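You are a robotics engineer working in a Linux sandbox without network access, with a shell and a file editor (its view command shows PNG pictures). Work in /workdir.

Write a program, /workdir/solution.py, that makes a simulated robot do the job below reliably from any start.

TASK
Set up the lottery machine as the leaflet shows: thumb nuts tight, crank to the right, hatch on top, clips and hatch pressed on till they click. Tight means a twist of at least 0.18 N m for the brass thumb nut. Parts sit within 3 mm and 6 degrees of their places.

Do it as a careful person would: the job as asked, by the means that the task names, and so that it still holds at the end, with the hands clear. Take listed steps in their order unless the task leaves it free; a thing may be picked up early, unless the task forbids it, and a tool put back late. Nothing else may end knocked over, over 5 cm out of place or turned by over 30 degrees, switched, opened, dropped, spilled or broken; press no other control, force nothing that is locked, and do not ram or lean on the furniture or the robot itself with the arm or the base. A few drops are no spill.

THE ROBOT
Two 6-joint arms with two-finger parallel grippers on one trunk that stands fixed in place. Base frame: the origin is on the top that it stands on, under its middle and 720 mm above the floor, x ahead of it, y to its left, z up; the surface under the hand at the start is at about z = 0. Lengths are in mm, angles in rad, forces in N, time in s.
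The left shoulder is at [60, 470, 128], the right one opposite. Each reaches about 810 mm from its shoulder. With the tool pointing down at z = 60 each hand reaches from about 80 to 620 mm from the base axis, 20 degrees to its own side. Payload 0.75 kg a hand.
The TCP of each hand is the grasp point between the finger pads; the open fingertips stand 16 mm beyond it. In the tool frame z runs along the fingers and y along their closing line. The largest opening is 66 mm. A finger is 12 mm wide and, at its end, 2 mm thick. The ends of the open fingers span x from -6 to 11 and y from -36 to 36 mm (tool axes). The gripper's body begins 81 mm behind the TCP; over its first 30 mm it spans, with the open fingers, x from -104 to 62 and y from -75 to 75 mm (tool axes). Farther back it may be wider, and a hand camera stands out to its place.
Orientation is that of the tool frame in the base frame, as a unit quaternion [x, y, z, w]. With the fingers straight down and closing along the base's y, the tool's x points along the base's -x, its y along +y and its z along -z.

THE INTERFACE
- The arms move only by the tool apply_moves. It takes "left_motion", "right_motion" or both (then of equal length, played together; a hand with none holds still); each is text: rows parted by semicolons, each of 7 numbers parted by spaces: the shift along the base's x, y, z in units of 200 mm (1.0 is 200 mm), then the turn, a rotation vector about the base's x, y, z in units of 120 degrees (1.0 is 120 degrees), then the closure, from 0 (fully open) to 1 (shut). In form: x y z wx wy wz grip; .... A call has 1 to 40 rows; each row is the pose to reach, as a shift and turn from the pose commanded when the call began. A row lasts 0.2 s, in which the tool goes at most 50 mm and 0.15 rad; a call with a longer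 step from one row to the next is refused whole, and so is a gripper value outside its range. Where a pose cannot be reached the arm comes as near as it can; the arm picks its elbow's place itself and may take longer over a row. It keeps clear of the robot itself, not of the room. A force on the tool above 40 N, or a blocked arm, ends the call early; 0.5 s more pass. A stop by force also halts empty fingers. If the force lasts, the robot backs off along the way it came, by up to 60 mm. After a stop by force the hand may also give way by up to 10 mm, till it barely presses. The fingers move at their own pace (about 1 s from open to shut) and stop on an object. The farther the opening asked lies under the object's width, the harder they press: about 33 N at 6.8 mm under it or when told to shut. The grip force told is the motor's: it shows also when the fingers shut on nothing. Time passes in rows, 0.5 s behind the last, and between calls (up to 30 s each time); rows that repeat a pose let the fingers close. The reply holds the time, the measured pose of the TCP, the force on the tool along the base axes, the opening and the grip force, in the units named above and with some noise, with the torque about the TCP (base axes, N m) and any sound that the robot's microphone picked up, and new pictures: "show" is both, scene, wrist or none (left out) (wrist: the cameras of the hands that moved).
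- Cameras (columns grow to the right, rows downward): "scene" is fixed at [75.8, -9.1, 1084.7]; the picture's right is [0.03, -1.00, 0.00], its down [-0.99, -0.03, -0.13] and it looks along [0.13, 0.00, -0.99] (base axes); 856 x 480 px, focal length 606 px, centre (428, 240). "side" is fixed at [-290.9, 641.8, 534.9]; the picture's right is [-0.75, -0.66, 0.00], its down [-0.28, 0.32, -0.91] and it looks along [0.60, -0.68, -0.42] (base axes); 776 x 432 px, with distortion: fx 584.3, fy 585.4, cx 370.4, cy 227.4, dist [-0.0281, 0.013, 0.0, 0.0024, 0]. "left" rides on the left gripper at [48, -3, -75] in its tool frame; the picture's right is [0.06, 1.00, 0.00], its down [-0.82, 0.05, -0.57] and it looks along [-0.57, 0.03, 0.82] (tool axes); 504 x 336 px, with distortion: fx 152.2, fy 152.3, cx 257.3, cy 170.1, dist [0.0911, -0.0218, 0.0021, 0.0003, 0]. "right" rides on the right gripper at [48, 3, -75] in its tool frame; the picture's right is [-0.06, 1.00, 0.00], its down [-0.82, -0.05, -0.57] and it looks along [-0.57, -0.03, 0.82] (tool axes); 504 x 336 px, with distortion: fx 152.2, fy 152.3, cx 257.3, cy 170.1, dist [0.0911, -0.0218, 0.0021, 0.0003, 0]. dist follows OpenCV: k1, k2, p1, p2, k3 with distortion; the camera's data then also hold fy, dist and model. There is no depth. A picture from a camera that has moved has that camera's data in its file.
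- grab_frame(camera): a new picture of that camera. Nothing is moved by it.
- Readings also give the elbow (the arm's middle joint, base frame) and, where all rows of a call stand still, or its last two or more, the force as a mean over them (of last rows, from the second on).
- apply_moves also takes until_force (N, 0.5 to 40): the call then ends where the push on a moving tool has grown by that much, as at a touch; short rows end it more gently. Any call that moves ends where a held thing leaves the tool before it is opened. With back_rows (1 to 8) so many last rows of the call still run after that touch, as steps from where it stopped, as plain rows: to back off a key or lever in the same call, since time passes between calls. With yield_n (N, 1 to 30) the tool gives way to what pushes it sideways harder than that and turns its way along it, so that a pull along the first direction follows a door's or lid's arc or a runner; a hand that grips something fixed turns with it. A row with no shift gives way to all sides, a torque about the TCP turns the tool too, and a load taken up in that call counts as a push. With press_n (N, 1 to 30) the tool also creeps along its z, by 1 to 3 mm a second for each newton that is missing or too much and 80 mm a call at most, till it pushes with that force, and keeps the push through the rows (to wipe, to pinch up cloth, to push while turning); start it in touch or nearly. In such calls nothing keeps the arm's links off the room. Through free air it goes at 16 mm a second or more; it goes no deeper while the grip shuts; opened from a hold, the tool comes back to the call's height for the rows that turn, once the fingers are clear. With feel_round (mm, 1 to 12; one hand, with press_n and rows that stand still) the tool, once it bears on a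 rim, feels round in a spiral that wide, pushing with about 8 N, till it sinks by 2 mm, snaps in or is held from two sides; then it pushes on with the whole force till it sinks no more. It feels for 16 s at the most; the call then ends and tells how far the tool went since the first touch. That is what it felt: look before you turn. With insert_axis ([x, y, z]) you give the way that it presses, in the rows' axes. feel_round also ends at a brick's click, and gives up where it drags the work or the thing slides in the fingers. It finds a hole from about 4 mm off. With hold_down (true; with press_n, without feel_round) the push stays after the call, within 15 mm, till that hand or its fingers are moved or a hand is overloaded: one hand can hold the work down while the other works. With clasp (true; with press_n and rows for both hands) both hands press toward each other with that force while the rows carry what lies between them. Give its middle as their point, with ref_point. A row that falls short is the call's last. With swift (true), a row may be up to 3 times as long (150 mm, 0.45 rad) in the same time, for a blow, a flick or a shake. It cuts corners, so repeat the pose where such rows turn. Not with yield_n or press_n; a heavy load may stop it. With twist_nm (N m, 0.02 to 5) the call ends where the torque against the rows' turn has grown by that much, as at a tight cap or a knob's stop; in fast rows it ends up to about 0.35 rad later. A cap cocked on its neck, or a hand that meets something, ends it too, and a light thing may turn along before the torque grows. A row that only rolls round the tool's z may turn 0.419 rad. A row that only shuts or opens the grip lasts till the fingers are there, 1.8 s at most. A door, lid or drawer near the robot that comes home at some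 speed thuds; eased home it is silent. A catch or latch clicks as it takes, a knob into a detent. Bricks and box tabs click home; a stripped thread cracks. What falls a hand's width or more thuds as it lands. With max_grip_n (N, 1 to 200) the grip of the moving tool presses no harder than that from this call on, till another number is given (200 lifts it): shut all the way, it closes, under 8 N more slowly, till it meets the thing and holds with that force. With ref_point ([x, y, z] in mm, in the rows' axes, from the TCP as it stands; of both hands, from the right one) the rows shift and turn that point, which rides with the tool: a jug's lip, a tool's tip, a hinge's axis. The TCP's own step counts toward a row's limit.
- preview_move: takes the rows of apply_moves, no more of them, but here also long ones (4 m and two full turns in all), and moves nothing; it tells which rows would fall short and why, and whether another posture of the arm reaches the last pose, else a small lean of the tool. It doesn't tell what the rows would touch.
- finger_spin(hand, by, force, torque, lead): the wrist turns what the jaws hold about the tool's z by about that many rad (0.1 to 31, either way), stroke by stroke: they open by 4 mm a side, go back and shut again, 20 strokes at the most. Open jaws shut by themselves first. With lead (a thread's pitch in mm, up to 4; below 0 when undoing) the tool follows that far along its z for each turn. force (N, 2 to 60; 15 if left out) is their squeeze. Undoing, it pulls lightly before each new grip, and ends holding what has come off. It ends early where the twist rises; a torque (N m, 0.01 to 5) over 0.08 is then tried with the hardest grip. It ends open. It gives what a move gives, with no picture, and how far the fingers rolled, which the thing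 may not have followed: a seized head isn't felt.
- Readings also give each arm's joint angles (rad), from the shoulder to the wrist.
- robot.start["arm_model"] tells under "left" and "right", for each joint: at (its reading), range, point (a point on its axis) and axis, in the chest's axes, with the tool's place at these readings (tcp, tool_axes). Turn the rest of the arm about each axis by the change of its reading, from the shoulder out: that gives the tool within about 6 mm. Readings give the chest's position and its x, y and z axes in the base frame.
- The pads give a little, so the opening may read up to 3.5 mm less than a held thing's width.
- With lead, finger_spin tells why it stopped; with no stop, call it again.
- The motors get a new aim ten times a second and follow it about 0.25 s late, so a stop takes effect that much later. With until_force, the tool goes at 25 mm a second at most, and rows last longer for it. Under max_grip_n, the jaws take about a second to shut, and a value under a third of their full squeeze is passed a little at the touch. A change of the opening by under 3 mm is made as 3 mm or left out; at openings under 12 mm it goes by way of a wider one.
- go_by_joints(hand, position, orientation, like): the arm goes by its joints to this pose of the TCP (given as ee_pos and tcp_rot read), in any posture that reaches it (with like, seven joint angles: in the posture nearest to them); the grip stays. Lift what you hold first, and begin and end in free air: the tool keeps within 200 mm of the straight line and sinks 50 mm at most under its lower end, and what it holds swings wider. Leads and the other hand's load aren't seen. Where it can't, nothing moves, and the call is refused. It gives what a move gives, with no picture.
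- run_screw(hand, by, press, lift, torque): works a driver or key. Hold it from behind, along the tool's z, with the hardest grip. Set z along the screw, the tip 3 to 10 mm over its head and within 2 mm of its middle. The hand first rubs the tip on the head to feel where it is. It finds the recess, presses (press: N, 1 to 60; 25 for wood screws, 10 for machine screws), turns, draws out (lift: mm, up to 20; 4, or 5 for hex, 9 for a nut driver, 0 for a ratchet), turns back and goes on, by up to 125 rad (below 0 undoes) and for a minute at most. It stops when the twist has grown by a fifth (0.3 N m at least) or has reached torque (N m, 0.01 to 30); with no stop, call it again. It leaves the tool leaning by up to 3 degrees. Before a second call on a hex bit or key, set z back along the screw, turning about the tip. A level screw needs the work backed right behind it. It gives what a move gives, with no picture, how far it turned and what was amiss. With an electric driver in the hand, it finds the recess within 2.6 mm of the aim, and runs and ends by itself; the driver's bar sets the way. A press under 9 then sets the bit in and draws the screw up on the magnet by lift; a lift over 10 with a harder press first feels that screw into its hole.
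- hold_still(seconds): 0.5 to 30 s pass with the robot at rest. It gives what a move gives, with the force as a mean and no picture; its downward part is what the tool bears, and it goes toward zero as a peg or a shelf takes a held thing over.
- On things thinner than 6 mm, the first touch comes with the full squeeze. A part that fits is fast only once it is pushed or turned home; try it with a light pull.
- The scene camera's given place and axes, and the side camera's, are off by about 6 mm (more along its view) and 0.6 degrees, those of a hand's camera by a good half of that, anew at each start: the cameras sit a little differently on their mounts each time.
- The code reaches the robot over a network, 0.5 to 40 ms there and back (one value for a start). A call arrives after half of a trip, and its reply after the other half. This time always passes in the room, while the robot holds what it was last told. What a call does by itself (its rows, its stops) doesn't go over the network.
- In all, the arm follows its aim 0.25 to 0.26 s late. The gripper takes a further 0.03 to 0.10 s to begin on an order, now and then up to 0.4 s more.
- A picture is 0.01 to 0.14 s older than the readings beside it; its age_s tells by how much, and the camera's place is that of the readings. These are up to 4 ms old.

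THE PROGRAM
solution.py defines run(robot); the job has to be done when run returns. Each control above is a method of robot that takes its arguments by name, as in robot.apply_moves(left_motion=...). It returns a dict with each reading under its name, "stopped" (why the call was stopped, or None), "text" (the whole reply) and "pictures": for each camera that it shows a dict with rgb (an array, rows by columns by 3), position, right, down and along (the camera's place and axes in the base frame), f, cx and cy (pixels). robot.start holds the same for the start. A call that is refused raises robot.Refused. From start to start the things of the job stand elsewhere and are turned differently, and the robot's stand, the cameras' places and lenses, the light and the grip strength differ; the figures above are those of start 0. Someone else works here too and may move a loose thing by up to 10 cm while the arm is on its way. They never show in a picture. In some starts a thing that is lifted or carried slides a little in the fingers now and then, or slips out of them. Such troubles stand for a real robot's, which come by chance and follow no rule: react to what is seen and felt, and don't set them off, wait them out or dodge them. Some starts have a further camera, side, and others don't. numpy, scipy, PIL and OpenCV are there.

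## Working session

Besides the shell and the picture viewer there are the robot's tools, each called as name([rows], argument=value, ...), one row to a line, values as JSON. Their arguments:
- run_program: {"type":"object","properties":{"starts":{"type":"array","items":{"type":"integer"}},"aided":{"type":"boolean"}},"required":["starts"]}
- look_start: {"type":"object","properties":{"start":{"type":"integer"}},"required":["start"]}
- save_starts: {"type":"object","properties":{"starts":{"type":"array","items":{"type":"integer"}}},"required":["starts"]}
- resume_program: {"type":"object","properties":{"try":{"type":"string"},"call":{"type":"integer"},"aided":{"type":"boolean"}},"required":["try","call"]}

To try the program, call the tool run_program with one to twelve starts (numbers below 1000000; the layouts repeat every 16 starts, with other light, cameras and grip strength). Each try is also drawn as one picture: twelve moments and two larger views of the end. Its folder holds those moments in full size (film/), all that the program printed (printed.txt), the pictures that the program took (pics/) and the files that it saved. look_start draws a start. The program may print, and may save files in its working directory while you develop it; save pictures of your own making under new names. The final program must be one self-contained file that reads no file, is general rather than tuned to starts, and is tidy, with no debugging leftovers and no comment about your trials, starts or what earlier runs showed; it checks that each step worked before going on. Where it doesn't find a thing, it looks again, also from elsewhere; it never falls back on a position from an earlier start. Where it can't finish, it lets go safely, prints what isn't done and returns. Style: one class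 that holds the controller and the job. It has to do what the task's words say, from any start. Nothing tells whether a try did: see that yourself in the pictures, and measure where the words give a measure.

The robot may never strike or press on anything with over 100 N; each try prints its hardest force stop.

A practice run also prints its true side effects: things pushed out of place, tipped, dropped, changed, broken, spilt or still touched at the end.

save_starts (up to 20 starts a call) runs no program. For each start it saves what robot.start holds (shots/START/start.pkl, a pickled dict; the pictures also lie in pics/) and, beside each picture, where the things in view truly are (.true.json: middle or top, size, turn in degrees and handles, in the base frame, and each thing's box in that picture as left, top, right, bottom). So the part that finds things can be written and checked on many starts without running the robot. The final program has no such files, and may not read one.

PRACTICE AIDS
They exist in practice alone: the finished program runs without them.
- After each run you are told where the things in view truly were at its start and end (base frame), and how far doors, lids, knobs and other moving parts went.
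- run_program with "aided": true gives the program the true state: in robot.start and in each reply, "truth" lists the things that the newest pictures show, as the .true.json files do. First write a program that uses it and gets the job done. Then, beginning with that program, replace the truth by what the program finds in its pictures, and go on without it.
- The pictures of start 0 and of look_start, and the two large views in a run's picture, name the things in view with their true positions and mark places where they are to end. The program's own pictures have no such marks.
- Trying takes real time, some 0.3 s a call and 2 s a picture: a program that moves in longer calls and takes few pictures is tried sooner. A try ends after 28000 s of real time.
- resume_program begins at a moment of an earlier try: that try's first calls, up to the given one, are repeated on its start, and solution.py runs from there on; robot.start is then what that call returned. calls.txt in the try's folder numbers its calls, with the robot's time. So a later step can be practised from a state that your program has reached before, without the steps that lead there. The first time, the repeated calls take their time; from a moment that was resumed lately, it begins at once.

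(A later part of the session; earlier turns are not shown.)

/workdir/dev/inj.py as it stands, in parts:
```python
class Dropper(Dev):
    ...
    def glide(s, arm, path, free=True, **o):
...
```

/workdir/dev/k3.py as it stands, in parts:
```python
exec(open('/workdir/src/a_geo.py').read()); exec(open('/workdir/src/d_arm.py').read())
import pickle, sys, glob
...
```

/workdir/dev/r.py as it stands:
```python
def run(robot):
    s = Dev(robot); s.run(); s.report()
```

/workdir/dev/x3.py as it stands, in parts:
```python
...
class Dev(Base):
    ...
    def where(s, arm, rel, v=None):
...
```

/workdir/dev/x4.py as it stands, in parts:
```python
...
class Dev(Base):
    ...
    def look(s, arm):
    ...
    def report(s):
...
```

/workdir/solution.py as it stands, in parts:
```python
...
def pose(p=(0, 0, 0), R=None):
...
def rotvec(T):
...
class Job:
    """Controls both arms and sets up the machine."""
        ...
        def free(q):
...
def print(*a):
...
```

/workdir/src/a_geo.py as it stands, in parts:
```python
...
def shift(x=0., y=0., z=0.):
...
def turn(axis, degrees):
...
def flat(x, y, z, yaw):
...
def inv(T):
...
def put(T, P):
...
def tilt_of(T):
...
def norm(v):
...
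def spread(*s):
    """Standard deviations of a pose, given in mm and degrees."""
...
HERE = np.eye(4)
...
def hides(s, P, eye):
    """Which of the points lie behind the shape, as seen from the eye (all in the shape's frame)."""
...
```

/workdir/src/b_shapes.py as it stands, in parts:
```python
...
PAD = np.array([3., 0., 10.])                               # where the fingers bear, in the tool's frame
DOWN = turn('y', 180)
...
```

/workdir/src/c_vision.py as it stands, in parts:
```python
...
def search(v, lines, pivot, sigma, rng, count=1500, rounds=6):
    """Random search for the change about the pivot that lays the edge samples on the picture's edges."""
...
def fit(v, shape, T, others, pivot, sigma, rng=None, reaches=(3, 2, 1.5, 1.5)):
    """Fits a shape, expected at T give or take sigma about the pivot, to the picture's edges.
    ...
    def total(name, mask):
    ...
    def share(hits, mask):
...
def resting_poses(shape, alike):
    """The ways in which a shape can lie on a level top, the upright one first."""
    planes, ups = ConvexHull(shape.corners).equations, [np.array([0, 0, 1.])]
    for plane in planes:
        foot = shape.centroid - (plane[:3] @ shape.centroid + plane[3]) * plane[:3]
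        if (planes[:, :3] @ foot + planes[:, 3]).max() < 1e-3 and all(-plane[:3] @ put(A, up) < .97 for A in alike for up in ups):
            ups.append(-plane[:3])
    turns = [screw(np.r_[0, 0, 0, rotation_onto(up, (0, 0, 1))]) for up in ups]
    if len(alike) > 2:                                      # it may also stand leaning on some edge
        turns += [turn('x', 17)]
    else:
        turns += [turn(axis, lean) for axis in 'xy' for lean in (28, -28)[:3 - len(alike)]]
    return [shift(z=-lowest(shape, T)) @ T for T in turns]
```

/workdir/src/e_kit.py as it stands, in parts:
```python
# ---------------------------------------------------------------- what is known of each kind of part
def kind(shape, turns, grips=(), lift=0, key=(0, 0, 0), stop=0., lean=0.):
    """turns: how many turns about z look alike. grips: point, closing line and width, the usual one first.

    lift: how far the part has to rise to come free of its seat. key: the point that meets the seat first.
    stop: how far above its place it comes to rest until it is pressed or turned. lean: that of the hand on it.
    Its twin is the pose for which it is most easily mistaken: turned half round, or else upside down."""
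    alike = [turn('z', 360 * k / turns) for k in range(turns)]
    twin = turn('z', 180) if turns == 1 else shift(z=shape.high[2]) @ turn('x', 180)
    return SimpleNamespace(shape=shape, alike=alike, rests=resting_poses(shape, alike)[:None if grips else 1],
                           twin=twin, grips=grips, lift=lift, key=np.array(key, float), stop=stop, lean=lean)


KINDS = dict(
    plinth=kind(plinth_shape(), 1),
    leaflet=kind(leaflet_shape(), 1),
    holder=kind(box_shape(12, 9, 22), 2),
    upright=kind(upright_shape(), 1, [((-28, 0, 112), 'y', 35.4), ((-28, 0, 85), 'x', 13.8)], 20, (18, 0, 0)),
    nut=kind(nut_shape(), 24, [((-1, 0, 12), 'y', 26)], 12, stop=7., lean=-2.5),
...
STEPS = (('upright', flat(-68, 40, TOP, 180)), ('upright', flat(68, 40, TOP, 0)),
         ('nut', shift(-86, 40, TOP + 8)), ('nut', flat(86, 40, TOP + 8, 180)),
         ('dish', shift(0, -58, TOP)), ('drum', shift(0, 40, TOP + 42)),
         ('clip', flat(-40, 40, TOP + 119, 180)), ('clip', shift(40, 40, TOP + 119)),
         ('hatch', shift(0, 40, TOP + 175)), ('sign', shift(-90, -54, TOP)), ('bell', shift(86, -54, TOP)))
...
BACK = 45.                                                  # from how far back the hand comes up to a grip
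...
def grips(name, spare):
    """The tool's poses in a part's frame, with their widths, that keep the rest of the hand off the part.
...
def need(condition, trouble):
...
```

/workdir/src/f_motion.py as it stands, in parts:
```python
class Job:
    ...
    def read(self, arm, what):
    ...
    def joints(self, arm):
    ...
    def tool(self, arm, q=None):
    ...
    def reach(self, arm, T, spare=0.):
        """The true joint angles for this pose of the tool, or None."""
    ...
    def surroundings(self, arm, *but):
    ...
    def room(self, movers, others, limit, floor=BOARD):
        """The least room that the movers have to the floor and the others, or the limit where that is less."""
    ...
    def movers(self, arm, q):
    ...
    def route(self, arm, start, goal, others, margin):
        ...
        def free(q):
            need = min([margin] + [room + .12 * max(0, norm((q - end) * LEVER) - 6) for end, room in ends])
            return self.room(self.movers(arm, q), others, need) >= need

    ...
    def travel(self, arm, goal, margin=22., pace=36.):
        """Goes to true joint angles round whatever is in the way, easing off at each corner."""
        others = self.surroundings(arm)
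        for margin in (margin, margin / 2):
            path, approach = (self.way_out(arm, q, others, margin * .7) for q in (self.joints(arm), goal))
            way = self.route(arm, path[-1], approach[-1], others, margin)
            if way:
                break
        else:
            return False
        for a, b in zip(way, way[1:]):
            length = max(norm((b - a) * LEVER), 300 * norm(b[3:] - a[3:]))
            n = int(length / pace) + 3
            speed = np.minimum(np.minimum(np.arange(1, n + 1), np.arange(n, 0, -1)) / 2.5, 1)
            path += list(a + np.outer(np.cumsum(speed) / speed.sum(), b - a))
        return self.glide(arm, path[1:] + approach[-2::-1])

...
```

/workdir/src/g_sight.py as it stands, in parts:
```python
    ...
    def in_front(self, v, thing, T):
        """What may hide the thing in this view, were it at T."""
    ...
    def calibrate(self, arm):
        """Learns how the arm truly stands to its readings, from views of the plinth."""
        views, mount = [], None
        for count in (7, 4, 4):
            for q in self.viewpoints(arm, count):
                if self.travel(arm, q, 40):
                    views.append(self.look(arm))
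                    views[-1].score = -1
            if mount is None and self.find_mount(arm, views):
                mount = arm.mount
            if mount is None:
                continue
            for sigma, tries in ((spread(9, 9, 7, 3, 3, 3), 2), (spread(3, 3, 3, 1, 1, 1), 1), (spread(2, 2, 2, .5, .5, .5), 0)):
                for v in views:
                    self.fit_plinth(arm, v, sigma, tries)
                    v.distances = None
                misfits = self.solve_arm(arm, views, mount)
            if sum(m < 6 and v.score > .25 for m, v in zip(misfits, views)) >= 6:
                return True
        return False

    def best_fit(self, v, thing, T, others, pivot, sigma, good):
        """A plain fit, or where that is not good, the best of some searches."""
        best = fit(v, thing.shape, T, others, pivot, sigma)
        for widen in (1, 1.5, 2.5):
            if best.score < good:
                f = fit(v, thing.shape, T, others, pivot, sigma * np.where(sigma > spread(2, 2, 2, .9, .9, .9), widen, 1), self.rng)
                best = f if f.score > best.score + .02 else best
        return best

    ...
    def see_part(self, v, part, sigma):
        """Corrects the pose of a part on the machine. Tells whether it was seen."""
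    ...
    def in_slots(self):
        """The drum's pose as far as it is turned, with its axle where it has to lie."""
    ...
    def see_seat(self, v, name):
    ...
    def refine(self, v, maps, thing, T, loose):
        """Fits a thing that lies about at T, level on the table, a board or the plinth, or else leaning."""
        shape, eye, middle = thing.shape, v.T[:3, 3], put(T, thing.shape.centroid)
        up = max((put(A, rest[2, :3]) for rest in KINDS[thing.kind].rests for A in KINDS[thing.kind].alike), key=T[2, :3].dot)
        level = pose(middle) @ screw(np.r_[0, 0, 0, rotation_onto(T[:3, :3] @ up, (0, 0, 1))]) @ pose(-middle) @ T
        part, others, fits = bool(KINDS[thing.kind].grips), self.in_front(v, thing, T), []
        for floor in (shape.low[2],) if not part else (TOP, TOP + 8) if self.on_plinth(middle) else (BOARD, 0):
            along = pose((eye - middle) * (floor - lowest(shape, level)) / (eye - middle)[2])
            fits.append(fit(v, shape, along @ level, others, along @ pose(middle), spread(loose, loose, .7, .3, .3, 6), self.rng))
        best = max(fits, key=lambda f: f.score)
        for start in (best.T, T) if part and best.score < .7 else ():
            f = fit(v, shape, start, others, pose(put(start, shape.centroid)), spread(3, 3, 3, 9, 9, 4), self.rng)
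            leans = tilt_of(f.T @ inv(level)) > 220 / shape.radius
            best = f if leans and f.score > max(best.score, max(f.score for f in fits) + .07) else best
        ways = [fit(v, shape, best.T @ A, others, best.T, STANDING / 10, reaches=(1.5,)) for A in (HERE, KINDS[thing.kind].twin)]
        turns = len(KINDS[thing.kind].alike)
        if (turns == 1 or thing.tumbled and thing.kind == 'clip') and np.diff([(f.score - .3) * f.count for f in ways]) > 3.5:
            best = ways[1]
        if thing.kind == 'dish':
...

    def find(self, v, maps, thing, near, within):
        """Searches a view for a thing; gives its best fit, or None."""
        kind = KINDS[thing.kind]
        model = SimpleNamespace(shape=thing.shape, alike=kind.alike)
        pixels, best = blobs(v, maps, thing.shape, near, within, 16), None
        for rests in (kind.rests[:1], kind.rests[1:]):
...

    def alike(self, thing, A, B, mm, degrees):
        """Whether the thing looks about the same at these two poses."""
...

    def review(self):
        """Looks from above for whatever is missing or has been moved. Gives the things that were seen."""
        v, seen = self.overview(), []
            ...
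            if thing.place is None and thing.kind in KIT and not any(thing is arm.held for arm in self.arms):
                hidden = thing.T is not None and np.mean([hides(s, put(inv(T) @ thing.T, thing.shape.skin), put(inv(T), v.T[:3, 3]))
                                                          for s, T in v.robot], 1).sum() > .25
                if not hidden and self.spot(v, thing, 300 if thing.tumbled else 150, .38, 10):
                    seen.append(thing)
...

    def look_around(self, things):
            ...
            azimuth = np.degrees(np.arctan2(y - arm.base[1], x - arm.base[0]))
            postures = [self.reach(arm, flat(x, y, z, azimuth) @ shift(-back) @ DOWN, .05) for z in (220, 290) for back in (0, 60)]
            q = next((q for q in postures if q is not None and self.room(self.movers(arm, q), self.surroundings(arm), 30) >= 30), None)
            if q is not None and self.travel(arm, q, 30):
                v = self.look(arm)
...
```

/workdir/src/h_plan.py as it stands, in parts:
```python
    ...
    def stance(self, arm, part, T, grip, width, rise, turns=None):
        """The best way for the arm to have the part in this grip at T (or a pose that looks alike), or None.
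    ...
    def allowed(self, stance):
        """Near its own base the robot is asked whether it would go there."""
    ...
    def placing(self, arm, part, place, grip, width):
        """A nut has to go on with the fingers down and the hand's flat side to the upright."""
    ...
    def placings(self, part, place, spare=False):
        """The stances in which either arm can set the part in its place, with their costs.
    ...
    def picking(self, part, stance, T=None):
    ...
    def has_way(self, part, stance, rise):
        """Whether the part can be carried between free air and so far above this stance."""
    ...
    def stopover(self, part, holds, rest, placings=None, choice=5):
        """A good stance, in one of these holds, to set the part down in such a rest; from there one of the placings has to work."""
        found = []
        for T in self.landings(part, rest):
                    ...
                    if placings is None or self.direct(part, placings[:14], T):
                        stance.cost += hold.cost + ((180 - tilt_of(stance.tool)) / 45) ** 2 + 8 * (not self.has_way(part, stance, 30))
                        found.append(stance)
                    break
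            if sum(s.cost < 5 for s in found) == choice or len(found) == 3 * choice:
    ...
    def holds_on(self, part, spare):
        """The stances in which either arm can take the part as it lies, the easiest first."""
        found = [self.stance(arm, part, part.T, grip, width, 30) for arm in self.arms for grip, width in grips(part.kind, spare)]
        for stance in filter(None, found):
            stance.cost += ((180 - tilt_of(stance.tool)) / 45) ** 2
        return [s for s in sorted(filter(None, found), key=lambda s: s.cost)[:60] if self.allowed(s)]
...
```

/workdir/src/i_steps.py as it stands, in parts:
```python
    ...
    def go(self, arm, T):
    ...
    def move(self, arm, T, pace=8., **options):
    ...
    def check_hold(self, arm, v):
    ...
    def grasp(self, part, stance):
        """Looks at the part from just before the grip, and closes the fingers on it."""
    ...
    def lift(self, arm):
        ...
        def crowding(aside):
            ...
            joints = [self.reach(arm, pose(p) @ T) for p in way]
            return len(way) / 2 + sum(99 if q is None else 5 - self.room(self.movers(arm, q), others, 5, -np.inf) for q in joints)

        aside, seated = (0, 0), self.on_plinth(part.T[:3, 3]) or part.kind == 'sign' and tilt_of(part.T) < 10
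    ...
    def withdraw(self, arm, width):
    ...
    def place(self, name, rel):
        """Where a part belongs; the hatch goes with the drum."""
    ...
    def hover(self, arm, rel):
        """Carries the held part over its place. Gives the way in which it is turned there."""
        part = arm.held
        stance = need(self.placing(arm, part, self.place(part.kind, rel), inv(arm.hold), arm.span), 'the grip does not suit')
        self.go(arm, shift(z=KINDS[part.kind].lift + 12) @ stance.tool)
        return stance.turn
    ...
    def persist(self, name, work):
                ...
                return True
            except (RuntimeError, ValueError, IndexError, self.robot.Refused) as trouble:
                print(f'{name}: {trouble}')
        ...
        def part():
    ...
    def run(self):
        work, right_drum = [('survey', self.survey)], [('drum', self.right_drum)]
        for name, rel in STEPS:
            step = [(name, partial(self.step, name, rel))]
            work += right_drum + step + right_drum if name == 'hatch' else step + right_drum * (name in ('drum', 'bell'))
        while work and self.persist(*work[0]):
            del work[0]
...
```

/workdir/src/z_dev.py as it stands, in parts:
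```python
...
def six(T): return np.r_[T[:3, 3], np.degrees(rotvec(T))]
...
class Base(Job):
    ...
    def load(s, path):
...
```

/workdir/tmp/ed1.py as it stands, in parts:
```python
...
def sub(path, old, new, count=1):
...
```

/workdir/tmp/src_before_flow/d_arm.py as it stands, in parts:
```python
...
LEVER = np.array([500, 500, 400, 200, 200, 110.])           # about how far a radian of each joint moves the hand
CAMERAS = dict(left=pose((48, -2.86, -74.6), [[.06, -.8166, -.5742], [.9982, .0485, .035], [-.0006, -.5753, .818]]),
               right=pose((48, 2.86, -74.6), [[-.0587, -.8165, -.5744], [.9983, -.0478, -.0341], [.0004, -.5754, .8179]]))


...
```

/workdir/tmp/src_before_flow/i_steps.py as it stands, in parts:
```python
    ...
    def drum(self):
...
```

```bash
cd /workdir; cp -r src tmp/src_before_tidy; cd tmp; cat > e.py <<'EOF'
from ed1 import sub
import re
S='../src/'
s=open(S+'a_geo.py').read()
if not s.startswith('"""'):
    open(S+'a_geo.py','w').write('''"""Sets up the lottery machine in the order of its leaflet.

Each part is modelled as a few convex solids. These models are fitted to the pictures to find the parts, to see how one
sits in the hand and to steer it to its seat; they also serve to choose grips and to keep the arms clear of everything.
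The arms' readings are off by some degrees, so each arm is first calibrated on the plinth. Lengths are in mm.
"""
'''+s)
s=open(S+'e_kit.py').read()
s=s.replace('def kind(','def new_kind(').replace('=kind(','=new_kind(')
open(S+'e_kit.py','w').write(s)
sub(S+'f_motion.py','''            need = min([margin] + [room + .12 * max(0, norm((q - end) * LEVER) - 6) for end, room in ends])
            return self.room(self.movers(arm, q), others, need) >= need''','''            least = min([margin] + [room + .12 * max(0, norm((q - end) * LEVER) - 6) for end, room in ends])
            return self.room(self.movers(arm, q), others, least) >= least''')
sub(S+'c_vision.py','''        if (planes[:, :3] @ foot + planes[:, 3]).max() < 1e-3 and all(-plane[:3] @ put(A, up) < .97 for A in alike for up in ups):
''','''        balanced = (planes[:, :3] @ foot + planes[:, 3]).max() < 1e-3
        if balanced and all(-plane[:3] @ put(A, up) < .97 for A in alike for up in ups):
''')
sub(S+'g_sight.py','''            for sigma, tries in ((spread(9, 9, 7, 3, 3, 3), 2), (spread(3, 3, 3, 1, 1, 1), 1), (spread(2, 2, 2, .5, .5, .5), 0)):
''','''            for sigma, tries in ((spread(9, 9, 7, 3, 3, 3), 2), (spread(3, 3, 3, 1, 1, 1), 1),
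                                 (spread(2, 2, 2, .5, .5, .5), 0)):
''')
sub(S+'g_sight.py','''                f = fit(v, thing.shape, T, others, pivot, sigma * np.where(sigma > spread(2, 2, 2, .9, .9, .9), widen, 1), self.rng)
''','''                wider = sigma * np.where(sigma > spread(2, 2, 2, .9, .9, .9), widen, 1)
                f = fit(v, thing.shape, T, others, pivot, wider, self.rng)
''')
sub(S+'g_sight.py','''        up = max((put(A, rest[2, :3]) for rest in KINDS[thing.kind].rests for A in KINDS[thing.kind].alike), key=T[2, :3].dot)
''','''        kind = KINDS[thing.kind]
        up = max((put(A, rest[2, :3]) for rest in kind.rests for A in kind.alike), key=T[2, :3].dot)
''')
sub(S+'g_sight.py','bool(KINDS[thing.kind].grips), self.in_front(v, thing, T), []','bool(kind.grips), self.in_front(v, thing, T), []')
sub(S+'g_sight.py','for A in (HERE, KINDS[thing.kind].twin)]\n        turns = len(KINDS[thing.kind].alike)','for A in (HERE, kind.twin)]\n        turns = len(kind.alike)')
sub(S+'g_sight.py','''    def review(self):
''','''    def covered(self, v, thing):
        """The share of a thing that the robot hides in this view."""
        return sum(hides(s, put(inv(T) @ thing.T, thing.shape.skin), put(inv(T), v.T[:3, 3])).mean() for s, T in v.robot)

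    def review(self):
''')
sub(S+'g_sight.py','''                hidden = thing.T is not None and np.mean([hides(s, put(inv(T) @ thing.T, thing.shape.skin), put(inv(T), v.T[:3, 3]))
                                                          for s, T in v.robot], 1).sum() > .25
''','''                hidden = thing.T is not None and self.covered(v, thing) > .25
''')
sub(S+'g_sight.py','''            q = next((q for q in postures if q is not None and self.room(self.movers(arm, q), self.surroundings(arm), 30) >= 30), None)
''','''            others = self.surroundings(arm)
            q = next((q for q in postures if q is not None and self.room(self.movers(arm, q), others, 30) >= 30), None)
''')
sub(S+'g_sight.py','''            postures = [self.reach(arm, flat(x, y, z, azimuth) @ shift(-back) @ DOWN, .05) for z in (220, 290) for back in (0, 60)]
''','''            postures = [self.reach(arm, flat(x, y, z, azimuth) @ shift(-back) @ DOWN, .05)
                        for z in (220, 290) for back in (0, 60)]
''')
sub(S+'h_plan.py','''        """A good stance, in one of these holds, to set the part down in such a rest; from there one of the placings has to work."""
''','''        """A good stance, in one of these holds, to set the part down in such a rest.

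        From there one of the placings has to work."""
''')
sub(S+'h_plan.py','''                        stance.cost += hold.cost + ((180 - tilt_of(stance.tool)) / 45) ** 2 + 8 * (not self.has_way(part, stance, 30))
''','''                        stance.cost += hold.cost + ((180 - tilt_of(stance.tool)) / 45) ** 2
                        stance.cost += 8 * (not self.has_way(part, stance, 30))
''')
sub(S+'h_plan.py','''        found = [self.stance(arm, part, part.T, grip, width, 30) for arm in self.arms for grip, width in grips(part.kind, spare)]
''','''        found = [self.stance(arm, part, part.T, grip, width, 30)
                 for arm in self.arms for grip, width in grips(part.kind, spare)]
''')
sub(S+'i_steps.py','''            return len(way) / 2 + sum(99 if q is None else 5 - self.room(self.movers(arm, q), others, 5, -np.inf) for q in joints)
''','''            lacks = [99 if q is None else 5 - self.room(self.movers(arm, q), others, 5, -np.inf) for q in joints]
            return len(way) / 2 + sum(lacks)
''')
sub(S+'i_steps.py','except (RuntimeError, ValueError, IndexError, self.robot.Refused) as trouble:','except Exception as trouble:')
EOF
python3 e.py; cd ..; awk 'length > 120 {print FILENAME": "FNR": "length}' src/[a-y]_*.py | wc -l; awk 'length > 120 {print FILENAME":"FNR": "$0}' src/[a-y]_*.py
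```

```text
19
src/c_vision.py:173:         table = v.tone[w, u].reshape(-1, 3)[(free[w, u].ravel() > 0) & (np.abs(P[:, :2] - (250, 0)) < (230, 560)).all(1)]
src/c_vision.py:228:     score = sum(share(total(name, mask), mask) * weights[name] for name, mask in parts.items()) / (sum(weights.values()) + 1e-6)
src/d_arm.py:11:                right=pose((48, 2.86, -74.6), [[-.0587, -.8165, -.5744], [.9983, -.0478, -.0341], [.0004, -.5754, .8179]]))
src/e_kit.py:43: # How far a pose is expected to be off: of a thing that stands, of one in the hand (about the pads), of one that has slid.
src/g_sight.py:185:         """T or its twin: the dish's hollow shows light and shade, its bottom is plain. In doubt it is as it was before."""
src/g_sight.py:207:             fits.append(fit(v, shape, along @ level, others, along @ pose(middle), spread(loose, loose, .7, .3, .3, 6), self.rng))
src/g_sight.py:215:         if (turns == 1 or thing.tumbled and thing.kind == 'clip') and np.diff([(f.score - .3) * f.count for f in ways]) > 3.5:
src/g_sight.py:251:         """Looks for a thing where it was, then round about, and notes a change of over slack mm. Gives the fit's quality."""
src/g_sight.py:259:         if not (known and any(self.alike(thing, thing.T, best.T @ A, slack, slack) for A in (HERE, KINDS[thing.kind].twin))):
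src/g_sight.py:268:         return sum(hides(s, put(inv(T) @ thing.T, thing.shape.skin), put(inv(T), v.T[:3, 3])).mean() for s, T in v.robot)
src/h_plan.py:6:         return float((np.maximum(0, [.9 - elbow, abs(roll) - 1.3, .8 - pitch, pitch - 1.9, abs(spin) - 2.6]) ** 2).sum() * 8)
src/h_plan.py:17:                 stops = [tool, tool @ shift(z=-20), tool @ shift(z=-BACK), shift(z=rise / 2) @ tool, shift(z=rise) @ tool]
src/h_plan.py:21:                     cost += 2.5 * sum(norm((T - tool)[:3, 3]) < 70 and norm(rotvec(inv(T) @ tool)) < .25 for T in self.tried)
src/h_plan.py:111:         """Free poses in which the part can be set down to rest so: where the largest parts have stood, or the sign's holder."""
src/i_steps.py:53:             way = [*np.linspace((0, 0, 4), (*aside, 4), int(norm(aside) / 6)), *np.linspace((*aside, 4), (*aside, 45), 7)]
src/i_steps.py:117:         stance = need(self.placing(arm, part, self.place(part.kind, rel), inv(arm.hold), arm.span), 'the grip does not suit')
src/i_steps.py:262:         """Turns the nut in strokes, which the upright keeps short, until it will not follow. Notes the strokes' twists."""
src/i_steps.py:316:         """Rolls the held drum against one wall of its slots: its axle is not quite round, and only so will it stay upright."""
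src/i_steps.py:425:             work += right_drum + step + right_drum if name == 'hatch' else step + right_drum * (name in ('drum', 'bell'))
```

```bash
cd /workdir/tmp; cat > e.py <<'EOF'
from ed1 import sub
S='../src/'
sub(S+'c_vision.py','''        table = v.tone[w, u].reshape(-1, 3)[(free[w, u].ravel() > 0) & (np.abs(P[:, :2] - (250, 0)) < (230, 560)).all(1)]
''','''        on_table = (free[w, u].ravel() > 0) & (np.abs(P[:, :2] - (250, 0)) < (230, 560)).all(1)
        table = v.tone[w, u].reshape(-1, 3)[on_table]
''')
sub(S+'c_vision.py','''    score = sum(share(total(name, mask), mask) * weights[name] for name, mask in parts.items()) / (sum(weights.values()) + 1e-6)
    score -= share(total(shape.colours[0], rim), rim)
''','''    filled = sum(share(total(name, mask), mask) * weights[name] for name, mask in parts.items())
    score = filled / (sum(weights.values()) + 1e-6) - share(total(shape.colours[0], rim), rim)
''')
sub(S+'d_arm.py','''CAMERAS = dict(left=pose((48, -2.86, -74.6), [[.06, -.8166, -.5742], [.9982, .0485, .035], [-.0006, -.5753, .818]]),
               right=pose(''','''CAMERAS = dict(
    left=pose((48, -2.86, -74.6), [[.06, -.8166, -.5742], [.9982, .0485, .035], [-.0006, -.5753, .818]]),
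    right=pose(''')
sub(S+'e_kit.py','# How far a pose is expected to be off: of a thing that stands, of one in the hand (about the pads), of one that has slid.','# How far a pose may be off: of a thing that stands, of one in the hand (about the pads), of one that has slid there.')
sub(S+'g_sight.py',"""its bottom is plain. In doubt it is as it was before.""","""its bottom is plain. In doubt it is as before.""")
sub(S+'g_sight.py','''            fits.append(fit(v, shape, along @ level, others, along @ pose(middle), spread(loose, loose, .7, .3, .3, 6), self.rng))
''','''            sigma = spread(loose, loose, .7, .3, .3, 6)
            fits.append(fit(v, shape, along @ level, others, along @ pose(middle), sigma, self.rng))
''')
sub(S+'g_sight.py','''        if (turns == 1 or thing.tumbled and thing.kind == 'clip') and np.diff([(f.score - .3) * f.count for f in ways]) > 3.5:
            best = ways[1]
''','''        if turns == 1 or thing.tumbled and thing.kind == 'clip':
            best = ways[1] if np.diff([(f.score - .3) * f.count for f in ways]) > 3.5 else best
''')
sub(S+'g_sight.py',"""and notes a change of over slack mm. Gives the fit's quality.""","""and notes a change of over slack mm. Gives the quality.""")
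sub(S+'g_sight.py','''        if not (known and any(self.alike(thing, thing.T, best.T @ A, slack, slack) for A in (HERE, KINDS[thing.kind].twin))):
''','''        ways = (best.T, best.T @ KINDS[thing.kind].twin)
        if not (known and any(self.alike(thing, thing.T, T, slack, slack) for T in ways)):
''')
sub(S+'g_sight.py','''        return sum(hides(s, put(inv(T) @ thing.T, thing.shape.skin), put(inv(T), v.T[:3, 3])).mean() for s, T in v.robot)
''','''        skin, eye = put(thing.T, thing.shape.skin), v.T[:3, 3]
        return sum(hides(shape, put(inv(T), skin), put(inv(T), eye)).mean() for shape, T in v.robot)
''')
sub(S+'h_plan.py','''        return float((np.maximum(0, [.9 - elbow, abs(roll) - 1.3, .8 - pitch, pitch - 1.9, abs(spin) - 2.6]) ** 2).sum() * 8)
''','''        beyond = np.maximum(0, [.9 - elbow, abs(roll) - 1.3, .8 - pitch, pitch - 1.9, abs(spin) - 2.6])
        return float((beyond ** 2).sum() * 8)
''')
sub(S+'h_plan.py','''                stops = [tool, tool @ shift(z=-20), tool @ shift(z=-BACK), shift(z=rise / 2) @ tool, shift(z=rise) @ tool]
''','''                stops = [tool @ shift(z=-back) for back in (0, 20, BACK)]
                stops += [shift(z=up) @ tool for up in (rise / 2, rise)]
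''')
sub(S+'h_plan.py','''                    cost += 2.5 * sum(norm((T - tool)[:3, 3]) < 70 and norm(rotvec(inv(T) @ tool)) < .25 for T in self.tried)
''','''                    cost += 2.5 * sum(norm((B - tool)[:3, 3]) < 70 and norm(rotvec(inv(B) @ tool)) < .25
                                      for B in self.tried)
''')
sub(S+'h_plan.py','''"""Free poses in which the part can be set down to rest so: where the largest parts have stood, or the sign's holder."""''','''"""Free poses in which to set the part down in this rest: where the largest parts stood, or in its holder."""''')
sub(S+'i_steps.py','''            way = [*np.linspace((0, 0, 4), (*aside, 4), int(norm(aside) / 6)), *np.linspace((*aside, 4), (*aside, 45), 7)]
''','''            way = [*np.linspace((0, 0, 4), (*aside, 4), int(norm(aside) / 6)),
                   *np.linspace((*aside, 4), (*aside, 45), 7)]
''')
sub(S+'i_steps.py','''        part = arm.held
        stance = need(self.placing(arm, part, self.place(part.kind, rel), inv(arm.hold), arm.span), 'the grip does not suit')
''','''        part, place = arm.held, self.place(arm.held.kind, rel)
        stance = need(self.placing(arm, part, place, inv(arm.hold), arm.span), 'the grip does not suit')
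''')
sub(S+'i_steps.py','''until it will not follow. Notes the strokes' twists.''','''until it will not follow. Notes their twists.''')
sub(S+'i_steps.py','''"""Rolls the held drum against one wall of its slots: its axle is not quite round, and only so will it stay upright."""''','''"""Rolls the held drum against one wall of its slots: its axle is not round, and only so will it stay put."""''')
sub(S+'i_steps.py','''        work, right_drum = [('survey', self.survey)], [('drum', self.right_drum)]
        for name, rel in STEPS:
            step = [(name, partial(self.step, name, rel))]
            work += right_drum + step + right_drum if name == 'hatch' else step + right_drum * (name in ('drum', 'bell'))
''','''        work = [('survey', self.survey)]
        for name, rel in STEPS:
            if name == 'hatch':
                work.append(('drum', self.right_drum))
            work.append((name, partial(self.step, name, rel)))
            if name in ('drum', 'hatch', 'bell'):
                work.append(('drum', self.right_drum))
''')
EOF
python3 e.py; cd ..; awk 'length > 120 {print FILENAME":"FNR": "$0}' src/[a-y]_*.py
cat > mkfinal <<'EOF'
#!/bin/bash
cd /workdir; (cat src/[a-y]_*.py; printf '\n\ndef run(robot):\n    Job(robot).run()\n') > solution.py; python3 -c "import solution"; wc -l solution.py; md5sum solution.py
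EOF
chmod +x mkfinal; ./mkfinal; python3 -m pyflakes solution.py 2>&1 | head; ./mk dev/x4.py dev/r.py; cd tmp; timeout 400 python3 ../dev/p1.py 0 2>&1 | tail -15
```

```text
1981 solution.py
09106f5fd01d7aae8d384788cb044088  solution.py
python3.13: No module named pyflakes
0 upr:l20/1.0 upr:r0/0.2 nut:l2/3.3 nut:r2/3.3 dis:r10/1.7 dru:l0/0.0 VIA[381. 119.   8.   0.   0. 180.] dru:l60/5.6 cli:l20/1.6 cli:r20/1.4 hat:l30/2.3 sig:r20/1.5 bel:l30/2.4
```

```bash
cd /workdir; cat > dev/lint.py <<'EOF'
import ast, builtins, sys, dis, types
src=open('/workdir/solution.py').read(); code=compile(src,'s','exec'); g={}; exec(code,g)
def walk(c):
    yield c
    for k in c.co_consts:
        if isinstance(k,types.CodeType): yield from walk(k)
used=set(); attrs=set()
for c in walk(code):
    for i in dis.get_instructions(c):
        if i.opname in('LOAD_GLOBAL','LOAD_NAME'):
            used.add(i.argval)
            if i.argval not in g and not hasattr(builtins,i.argval) and i.opname=='LOAD_GLOBAL': print('undefined',i.argval,c.co_name)
        if i.opname in('LOAD_ATTR','LOAD_METHOD'): attrs.add(i.argval)
print('unused globals',[n for n in g if n not in used and not n.startswith('__')])
print('unused methods',[n for n in vars(g['Job']) if n not in attrs and not n.startswith('__')])
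t=ast.parse(src); meths=set(vars(g['Job']))
sets={n.attr for n in ast.walk(t) if isinstance(n,ast.Attribute) and isinstance(n.value,ast.Name) and n.value.id=='self' and isinstance(n.ctx,ast.Store)}
print('unknown self attrs',{n.attr for n in ast.walk(t) if isinstance(n,ast.Attribute) and isinstance(n.value,ast.Name) and n.value.id=='self'}-meths-sets)
for f in ast.walk(t):
    if isinstance(f,ast.FunctionDef):
        st={n.id for n in ast.walk(f) if isinstance(n,ast.Name) and isinstance(n.ctx,ast.Store)}|{a.arg for a in f.args.args}
        ld={n.id for n in ast.walk(f) if isinstance(n,ast.Name) and isinstance(n.ctx,ast.Load)}
        if st-ld-{'_','self'}: print('unused local',f.name,st-ld-{'_','self'})
EOF
./mkfinal; python3 dev/lint.py; ./mk dev/x4.py dev/r.py
```

```text
1981 solution.py
09106f5fd01d7aae8d384788cb044088  solution.py
unused globals ['run']
unused methods []
unknown self attrs set()
```

run_program(starts=[107,108], aided=true)

```text
start 107: the program ran to its end; ended at 1396 s after 668 calls; force stops 0; side effects: none; picture: runs/043_start107/film.png
truly, at the start (base frame, mm): lottery plinth middle [278.0, -52.0, 23.0], turned -95.0 degrees; drum upright middle [380.0, 138.0, 71.0], turned 90.0 degrees; drum upright middle [380.0, -278.0, 71.0], turned -90.0 degrees; red lottery drum middle [362.0, 299.0, 78.0], turned -90.0 degrees; green ball dish middle [275.0, -280.0, 19.0], turned -90.0 degrees; prize sign middle [385.0, -400.0, 78.0], turned -90.0 degrees; brass hand bell middle [34.0, 279.0, 47.0], turned 133.0 degrees; brass thumb nut middle [245.0, 120.0, 17.0], turned -90.0 degrees; black axle clip middle [245.0, 180.0, 18.0], turned -90.0 degrees; brass thumb nut middle [195.0, -295.0, 17.0], turned -90.0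 degrees; black axle clip middle [112.0, -320.0, 10.0], turned -136.0 degrees; gold drum hatch middle [240.0, 250.0, 22.0], turned -90.0 degrees; large lottery parts board middle [320.0, 255.0, 4.0], turned -90.0 degrees; lottery machine leaflet middle [555.0, -50.0, 133.0], turned -90.0 degrees; small lottery parts board middle [295.0, -325.0, 15.0], turned -90.0 degrees
truly, at the end (base frame, mm): lottery plinth middle [277.0, -52.0, 23.0], turned -95.0 degrees; drum upright middle [322.0, 13.0, 84.0], turned 85.0 degrees; drum upright middle [311.0, -123.0, 84.0], turned -95.0 degrees; red lottery drum middle [316.0, -75.0, 134.0], turned -95.0 degrees; green ball dish middle [220.0, -46.0, 33.0], turned -95.0 degrees; prize sign middle [231.0, 42.0, 92.0], turned -94.0 degrees; brass hand bell middle [217.0, -133.0, 69.0], turned -80.0 degrees; brass thumb nut middle [324.0, 31.0, 38.0], turned -125.0 degrees; black axle clip middle [320.0, -15.0, 150.0], turned 85.0 degrees; brass thumb nut middle [310.0, -141.0, 38.0], turned -61.0 degrees; black axle clip middle [314.0, -95.0, 150.0], turned 85.0 degrees; gold drum hatch middle [318.0, -54.0, 210.0], turned 90.0 degrees; small lottery parts board middle [295.0, -325.0, 15.0], turned -90.0 degrees; large lottery parts board middle [320.0, 255.0, 4.0], turned -90.0 degrees

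start 108: the program ran to its end; ended at 1361 s after 646 calls; force stops 0; side effects: none; picture: runs/043_start108/film.png
truly, at the start (base frame, mm): lottery plinth middle [300.0, -50.0, 23.0], turned -90.0 degrees; drum upright middle [380.0, 138.0, 71.0], turned 90.0 degrees; drum upright middle [380.0, -278.0, 71.0], turned -90.0 degrees; red lottery drum middle [362.0, 299.0, 78.0], turned -90.0 degrees; green ball dish middle [297.0, -227.0, 19.0], turned -93.0 degrees; prize sign middle [385.0, -400.0, 78.0], turned -90.0 degrees; brass hand bell middle [188.0, 321.0, 52.0], turned 17.0 degrees; brass thumb nut middle [245.0, 120.0, 17.0], turned -90.0 degrees; black axle clip middle [245.0, 180.0, 18.0], turned -90.0 degrees; brass thumb nut middle [190.0, -279.0, 17.0], turned 24.0 degrees; black axle clip middle [200.0, -385.0, 18.0], turned -90.0 degrees; gold drum hatch middle [230.0, 242.0, 22.0], turned -141.0 degrees; lottery machine leaflet middle [565.0, -76.0, 133.0], turned -92.0 degrees; large lottery parts board middle [320.0, 255.0, 4.0], turned -90.0 degrees; small lottery parts board middle [295.0, -325.0, 15.0], turned -90.0 degrees
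truly, at the end (base frame, mm): lottery plinth middle [300.0, -50.0, 23.0], turned -90.0 degrees; drum upright middle [341.0, 17.0, 84.0], turned 90.0 degrees; drum upright middle [340.0, -119.0, 84.0], turned -90.0 degrees; red lottery drum middle [341.0, -71.0, 134.0], turned -90.0 degrees; green ball dish middle [242.0, -50.0, 33.0], turned 90.0 degrees; prize sign middle [246.0, 40.0, 92.0], turned -90.0 degrees; brass hand bell middle [246.0, -137.0, 69.0], turned 152.0 degrees; brass thumb nut middle [340.0, 36.0, 38.0], turned -121.0 degrees; black axle clip middle [341.0, -11.0, 150.0], turned 90.0 degrees; brass thumb nut middle [340.0, -136.0, 38.0], turned 42.0 degrees; black axle clip middle [341.0, -91.0, 150.0], turned 90.0 degrees; gold drum hatch middle [344.0, -50.0, 210.0], turned 59.0 degrees; small lottery parts board middle [295.0, -325.0, 15.0], turned -90.0 degrees; large lottery parts board middle [320.0, 255.0, 4.0], turned -90.0 degrees
```

```bash
cd /workdir; dev/sm 043; python3 dev/ends.py 043; for r in runs/043_*; do grep -E "drum tilt|^==" $r/log.txt | tail -22 | cut -c1-130; done
```

```text
## start107 steps 17 call 667, t=1395.7, cpu=113 felt 1 via 0 

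## start108 steps 17 call 645, t=1360.7, cpu=124 felt 0 via 0 

start107 11 seen; hatch[-2.  1.  0.] y-175 t0
start108 11 seen; hatch[0. 4. 0.] y149 t2
   drum tilt -0.5 [ 0.3  2.  -0.3] [('ry drum', [316.0, -76.0, 134.0], -95.0, 0)]
== drum done at call 460, t=942.1, cpu=75
== clip done at call 485, t=992.4, cpu=79
== clip done at call 514, t=1045.9, cpu=83
   drum tilt -4.7 [ 0.5  7.5 -0.5] [('ry drum', [316.0, -76.0, 134.0], -95.0, 5)]
   drum tilt -4.8 [ 0.3  7.7 -0.4] [('ry drum', [316.0, -76.0, 134.0], -95.0, 5)]
   drum tilt -0.3 [ 0.7  1.7 -0.2] [('ry drum', [316.0, -76.0, 134.0], -95.0, 0)]
== drum done at call 533, t=1093.0, cpu=89
   drum tilt 0.3 [-0.1 -0.9 -0.2] [('ry drum', [316.0, -76.0, 134.0], -95.0, 0)]
   drum tilt 0.6 [-0.  -1.  -0.3] [('ry drum', [316.0, -76.0, 134.0], -95.0, 0)]
== hatch done at call 565, t=1144.4, cpu=91
   drum tilt -7.6 [-0.9 11.2 -1.4] [('ry drum', [316.0, -75.0, 134.0], -95.0, 8)]
   drum tilt -7.6 [-0.5 11.3 -1.2] [('ry drum', [316.0, -75.0, 134.0], -95.0, 8)]
   drum tilt -0.4 [-1.2  1.7 -0.4] [('ry drum', [316.0, -75.0, 134.0], -95.0, 1)]
== drum done at call 586, t=1208.9, cpu=97
== sign done at call 612, t=1260.1, cpu=103
== bell done at call 647, t=1332.2, cpu=107
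   drum tilt -1.0 [-1.   2.6 -0.5] [('ry drum', [316.0, -75.0, 134.0], -95.0, 1)]
   drum tilt -1.2 [-1.1  2.6 -0.5] [('ry drum', [316.0, -75.0, 134.0], -95.0, 1)]
   drum tilt -0.0 [-0.7  1.2 -0.5] [('ry drum', [316.0, -75.0, 134.0], -95.0, 0)]
== drum done at call 666, t=1388.3, cpu=113
== hands done at call 667, t=1395.7, cpu=113
   drum tilt -2.5 [-0.7  3.6 -0. ] [('ry drum', [341.0, -71.0, 134.0], -90.0, 3)]
   drum tilt 0.4 [-0.9  0.2  0. ] [('ry drum', [341.0, -71.0, 134.0], -90.0, 1)]
== drum done at call 438, t=922.4, cpu=84
== clip done at call 477, t=992.3, cpu=88
== clip done at call 507, t=1045.2, cpu=92
   drum tilt -1.6 [-0.8  3.2 -0.2] [('ry drum', [341.0, -71.0, 134.0], -90.0, 2)]
   drum tilt -1.7 [-1.3  3.1 -0.1] [('ry drum', [341.0, -71.0, 134.0], -90.0, 2)]
   drum tilt -0.5 [-0.7  1.1  0.4] [('ry drum', [341.0, -71.0, 134.0], -90.0, 1)]
== drum done at call 526, t=1092.1, cpu=98
   drum tilt -0.5 [ 0.3  1.5 -0.1] [('ry drum', [341.0, -71.0, 134.0], -90.0, 1)]
   drum tilt -0.5 [ 0.3  1.5 -0.1] [('ry drum', [341.0, -71.0, 134.0], -90.0, 1)]
   drum tilt -0.5 [ 0.2  1.7 -0. ] [('ry drum', [341.0, -71.0, 134.0], -90.0, 1)]
== hatch done at call 563, t=1151.4, cpu=101
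   drum tilt -2.6 [-1.3  4.1 -0.2] [('ry drum', [341.0, -71.0, 134.0], -90.0, 3)]
   drum tilt -2.7 [-1.3  4.2 -0. ] [('ry drum', [341.0, -71.0, 134.0], -90.0, 3)]
   drum tilt -0.4 [-0.8  0.2  0.4] [('ry drum', [341.0, -71.0, 134.0], -90.0, 1)]
== drum done at call 584, t=1214.6, cpu=108
== sign done at call 610, t=1265.5, cpu=115
== bell done at call 639, t=1327.2, cpu=120
   drum tilt -1.0 [-0.8  1.7  0.1] [('ry drum', [341.0, -71.0, 134.0], -90.0, 2)]
== drum done at call 644, t=1352.8, cpu=124
== hands done at call 645, t=1360.7, cpu=124
```

```bash
cd /workdir; cat dev/ends.py; cat > dev/b1.py <<'EOF'
import glob,re,sys,pickle,numpy as np
sys.path.insert(0,'/workdir')
rows=[]
for r in sorted(glob.glob('/workdir/runs/03[3-6]_*')+glob.glob('/workdir/runs/040_*')+glob.glob('/workdir/runs/04[3-9]_*')):
    try: L=open(r+'/log.txt').read().split('\n')
    except: continue
    e=[l for l in L if l.startswith('END')]
    d=[l for l in L if 'drum tilt' in l and re.search(r'tilt \S+ \[\s*-?\d',l)]
    if not e or not d or 'hatch[' not in e[0]: continue
    h=np.array(re.search(r'hatch\[([^\]]*)\]',e[0]).group(1).split(),float)-(0,40,210)
    dr=re.search(r'drum\[([^\]]*)\] y\S+ t(\d+)',e[0])
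    m=re.search(r'tilt (\S+) \[([^\]]*)\]',d[-1]); v=np.array(m.group(2).split(),float)
    if abs(h).max()<20: print(r[-12:],'seen tilt',m.group(1),v,'true',h,'drum',dr.group(1),'t',dr.group(2),'diff',(h-v).round(1)); rows.append(h-v)
print(np.mean(rows,0),np.std(rows,0))
EOF
python3 dev/b1.py
```

```text
"""ends.py NNN: END lines checked against nominal places"""
import sys,glob,re,numpy as np
want=dict(upright=[(-68,40,85),(68,40,85)],drum=[(21,40,134)],dish=[(0,-58,33)],sign=[(-90,-54,92)],bell=[(86,-54,69)],nut=[(-86,40,38.5),(86,40,38.5)],clip=[(-40,40,150.5),(40,40,150.5)],hatch=[(0,40,210)])
for r in sorted(glob.glob(f'/workdir/runs/{sys.argv[1]}_*')):
    L=[l for l in open(r+'/log.txt') if l.startswith('END')]
    if not L: print(r[-9:],'no END'); continue
    out=[];n=0
    for name,p,y,t in re.findall(r'(\w+)\[([-\d ]+)\] y(-?\d+) t(\d+)',L[0]):
        p=np.array(p.split(),float); d=min((p-w for w in want[name]),key=np.linalg.norm); n+=1; y=int(y)
        ye=0 if name in('nut','bell','hatch') else abs(y) if name=='drum' else min(abs(y),180-abs(y))
        if np.linalg.norm(d)>2.1 or int(t)>2 or ye>3: out.append(f'{name}{d.round(0)} y{y} t{t}')
    print(r.split('_')[-1],n,'seen;',' '.join(out) or 'ok')
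040_start100 seen tilt -0.4 [-1.3  1.7 -0.1] true [-1.  2.  0.] drum  20  41 134 t 1 diff [0.3 0.3 0.1]
040_start101 seen tilt 0.9 [ 1.9 -1.8 -0.2] true [1. 0. 0.] drum  22  40 134 t 0 diff [-0.9  1.8  0.2]
040_start102 seen tilt -1.6 [-0.3  1.7  0.3] true [0. 3. 0.] drum  22  41 134 t 2 diff [ 0.3  1.3 -0.3]
040_start103 seen tilt 0.9 [ 0.2 -1.4 -0.2] true [ 1. -2.  0.] drum  22  40 134 t 1 diff [ 0.8 -0.6  0.2]
040_start105 seen tilt -1.1 [-0.7  1.4  0. ] true [0. 4. 0.] drum  21  41 134 t 2 diff [0.7 2.6 0. ]
040_start106 seen tilt -1.2 [ 0.6  2.3 -0.8] true [1. 3. 0.] drum  22  40 134 t 2 diff [0.4 0.7 0.8]
040_start110 seen tilt 2.5 [-1.  -3.3 -0.7] true [-2. -4.  0.] drum  20  39 134 t 3 diff [-1.  -0.7  0.7]
/040_start98 seen tilt 0.5 [-1.3 -0.6 -0.5] true [-1.  1.  0.] drum  20  40 134 t 1 diff [0.3 1.6 0.5]
/040_start99 seen tilt -0.7 [ 0.4  1.7 -0.5] true [1. 2. 0.] drum  21  41 134 t 1 diff [0.6 0.3 0.5]
043_start107 seen tilt -0.0 [-0.7  1.2 -0.5] true [-2.  1.  0.] drum  20  41 134 t 0 diff [-1.3 -0.2  0.5]
043_start108 seen tilt -1.0 [-0.8  1.7  0.1] true [0. 4. 0.] drum  21  41 134 t 2 diff [ 0.8  2.3 -0.1]
[0.09090909 0.85454545 0.28181818] [0.73664417 1.0899238  0.32978831]
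```

```bash
cd /workdir; python3 - <<'EOF'
import pickle,glob
f=sorted(glob.glob('runs/043_start108/v_*.pkl'))[-1]; print(f)
d=pickle.load(open(f,'rb'))
for t in (d['truth']['things'] if isinstance(d['truth'],dict) else d['truth']):
    if any(w in t['name'] for w in ('drum','plinth')): print(t)
EOF
ls runs/043_start108/state_*; grep -h WEDGE runs/042_start80/log.txt | cut -c1-200 | head -8; grep -h VARIANT runs/0[23]*/log.txt | sort | uniq -c | head -20; ls dev
```

```text
runs/043_start108/v_0644.pkl
{'name': 'lottery plinth', 'centre': [300.0, -50.0, 23.0], 'size': [240.0, 190.0, 46.0], 'yaw': -90.0, 'tilt': 0, 'foot_top_z': [0.0, 46.0]}
{'name': 'drum upright', 'centre': [341.0, 17.0, 84.0], 'size': [70.0, 80.0, 125.0], 'yaw': 90.0, 'tilt': 0, 'foot_top_z': [22.0, 147.0]}
{'name': 'drum upright', 'centre': [340.0, -119.0, 84.0], 'size': [70.0, 80.0, 125.0], 'yaw': -90.0, 'tilt': 0, 'foot_top_z': [22.0, 147.0]}
{'name': 'red lottery drum', 'centre': [341.0, -71.0, 134.0], 'size': [146.0, 140.0, 140.0], 'yaw': -90.0, 'tilt': 2, 'foot_top_z': [62.0, 206.0]}
{'name': 'gold drum hatch', 'centre': [344.0, -50.0, 210.0], 'size': [42.0, 42.0, 28.0], 'yaw': 59.0, 'tilt': 2, 'foot_top_z': [195.0, 225.0]}
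runs/043_start108/state_225.pkl
runs/043_start108/state_361.pkl
runs/043_start108/state_383.pkl
runs/043_start108/state_39.pkl
runs/043_start108/state_418.pkl
runs/043_start108/state_438.pkl
runs/043_start108/state_477.pkl
runs/043_start108/state_507.pkl
runs/043_start108/state_526.pkl
runs/043_start108/state_563.pkl
runs/043_start108/state_584.pkl
runs/043_start108/state_610.pkl
runs/043_start108/state_62.pkl
runs/043_start108/state_639.pkl
runs/043_start108/state_644.pkl
runs/043_start108/state_645.pkl
runs/043_start108/state_88.pkl
WEDGE 1 10 3 2 pushed [ 0.1  0.6  0.3 -0.7] relaxed [ 0.2  0.6  0.3 -0.7] seen [ 0.3  1.1 -0.2 -0.7] END [-0.1  1.3 -0.1 -0.5] 1
WEDGE -1 10 3 2 pushed [ 0.7 -0.4 -0.3  0.7] relaxed [ 0.8 -0.4 -0.3  0.7] seen [ 0.8 -0.2 -0.4  0.7] END [1.6 0.5 0.  1.4] 1
WEDGE 1 10 4.50 2 pushed [ 0.5  1.3 -0.3 -0.5] relaxed [ 0.5  1.2 -0.3 -0.6] seen [ 0.3  0.8 -0.  -0.6] END [ 0.5  1.3 -0.  -1.4] 2
WEDGE -1 10 4.50 2 pushed [-0.3  0.   0.4  0.8] relaxed [-0.2  0.1  0.4  0.8] seen [ 0.4  0.  -0.4  0.7] END [1.1 0.1 0.1 1. ] 1
WEDGE 1 14 3 3 pushed [-0.2  0.7 -0.4 -0.5] relaxed [-0.1  0.7 -0.4 -0.5] seen [ 0.1  0.5  0.1 -0.5] END [0.2 0.7 0.1 0. ] 0
WEDGE -1 14 3 3 pushed [ 0.2  0.1 -0.2  1. ] relaxed [ 0.2  0.1 -0.2  1. ] seen [-0.1 -0.3 -0.6  1. ] END [ 0.1  0.  -0.   2. ] 2
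WEDGE 1 10 3 2 pushed [ 0.1  0.8 -0.6 -0.8] relaxed [ 0.4  0.6 -0.5 -0.8] seen [ 0.7  0.3  0.1 -0.7] END [  0.4   1.3  -0.3 -11. ] 11
WEDGE -1 10 3 2 pushed [0.1 0.2 0.3 1. ] relaxed [0.7 0.3 0.5 1. ] seen [ 0.8  0.  -0.3  1.1] END [0.2 0.1 0.1 1.8] 2
      1 VARIANT 1.80 -2 -1
      1 VARIANT 3 -1 -1
      1 VARIANT 3 -1.50 -3
      1 VARIANT 3 0 -1
      1 VARIANT 4.50 -1 -2
a_geo.py
b1.py
bundle.py
c_vision.py
col1.py
col2.py
col3.py
col4.py
crop.py
d1.py
d2.py
d3.py
d4.py
d5.py
d6.py
d7.py
data.py
dump.py
e1.py
e2.py
e3.py
e4.py
e5.py
e6.py
ends.py
f1.py
f2.py
f3.py
f4.py
fake.py
g1.py
g2.py
g3.py
h1.py
h2.py
h3.py
h4.py
inj.py
k1.py
k2.py
k3.py
lg
lint.py
mont.py
old
p1.py
p2.py
p3.py
p4.py
p5.py
p6.py
q1.py
r.py
r2.py
r3.py
reg.py
s1.py
shapes1.py
show.py
sm
t3.py
t4.py
tools.py
vw.py
w1.py
x1.py
x2.py
x3.py
x4.py
xlib.py
```

```bash
cd /workdir; cat > dev/w2.py <<'EOF'
class W(Dev):
    def see_drum(s, v):
        s.drum.T = s.in_slots()
        return s.see_part(v, s.drum, spread(1.5, 1.2, .5, 8, .3, 1.5))
def run(robot):
    s = W(robot); s.load('/workdir/runs/043_start108/state_644.pkl')
    place = s.plinth.T @ s.drum.place
    stances = [t for t in s.placings(s.drum, place) if s.picking(s.drum, t) and s.allowed(t)]
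    for t in stances[:3]: print('STANCE', t.arm.name, (put(t.grip, PAD) - (0, 0, 70)).round(), t.grip[:3, 2].round(2), t.grip[:3, 0].round(2), 'cost %.1f' % t.cost)
    stance = stances[0]; arm = stance.arm
    def rel(T): return six(inv(s.plinth.T @ s.drum.place @ shift(z=70)) @ T @ shift(z=70)).round(1)[[0, 1, 3, 5]]
    def true(): return s.true('hatch')[0][1][0] - 340, s.true('red')[0][1][0] - 340, s.true('red')[0][2] + 90, s.true('red')[0][3]
    for rep in range(2):
      for yaw, down in ((4, 1.5), (6, 1.5), (8, 1.5)):
       for side in (1, -1):
        s.go(arm, stance.tool @ shift(z=-BACK)); s.see_seat(s.look(arm), 'hatch')
        s.grasp(s.drum, stance); arm.hold = inv(s.tool(arm)) @ s.drum.T
        v = s.look(arm); s.check_hold(arm, v); s.see_seat(v, 'drum')
        axle = s.plinth.T @ s.drum.place @ shift(z=70)
        s.move(arm, axle @ shift(0, 0, -down) @ shift(z=-70) @ inv(arm.hold), 3, free=False)
        s.move(arm, axle @ shift(0, 0, -down) @ turn('z', side * yaw) @ shift(z=-70) @ inv(arm.hold), 3, free=False)
        a = rel(s.tool(arm) @ arm.hold)
        s.glide(arm, [s.joints(arm)], free=False)
        b = rel(s.tool(arm) @ arm.hold)
        v = s.look(arm); s.check_hold(arm, v); s.see_seat(v, 'drum'); c = rel(s.tool(arm) @ arm.hold); t0 = true()
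        s.withdraw(arm, arm.span)
        s.robot.hold_still(seconds=4)
        s.see_seat(s.look(arm), 'hatch'); d = rel(s.drum.T); t1 = true()
        s.robot.hold_still(seconds=25)
        s.see_seat(s.look(arm), 'hatch')
        print('WEDGE', side, yaw, down, 'push', a, 'relax', b, 'seen', c, t0, 'free', d, t1, 'late', rel(s.drum.T), true())
    s.report()
EOF
./mk dev/x4.py dev/w2.py
```

```text
(no output)
```

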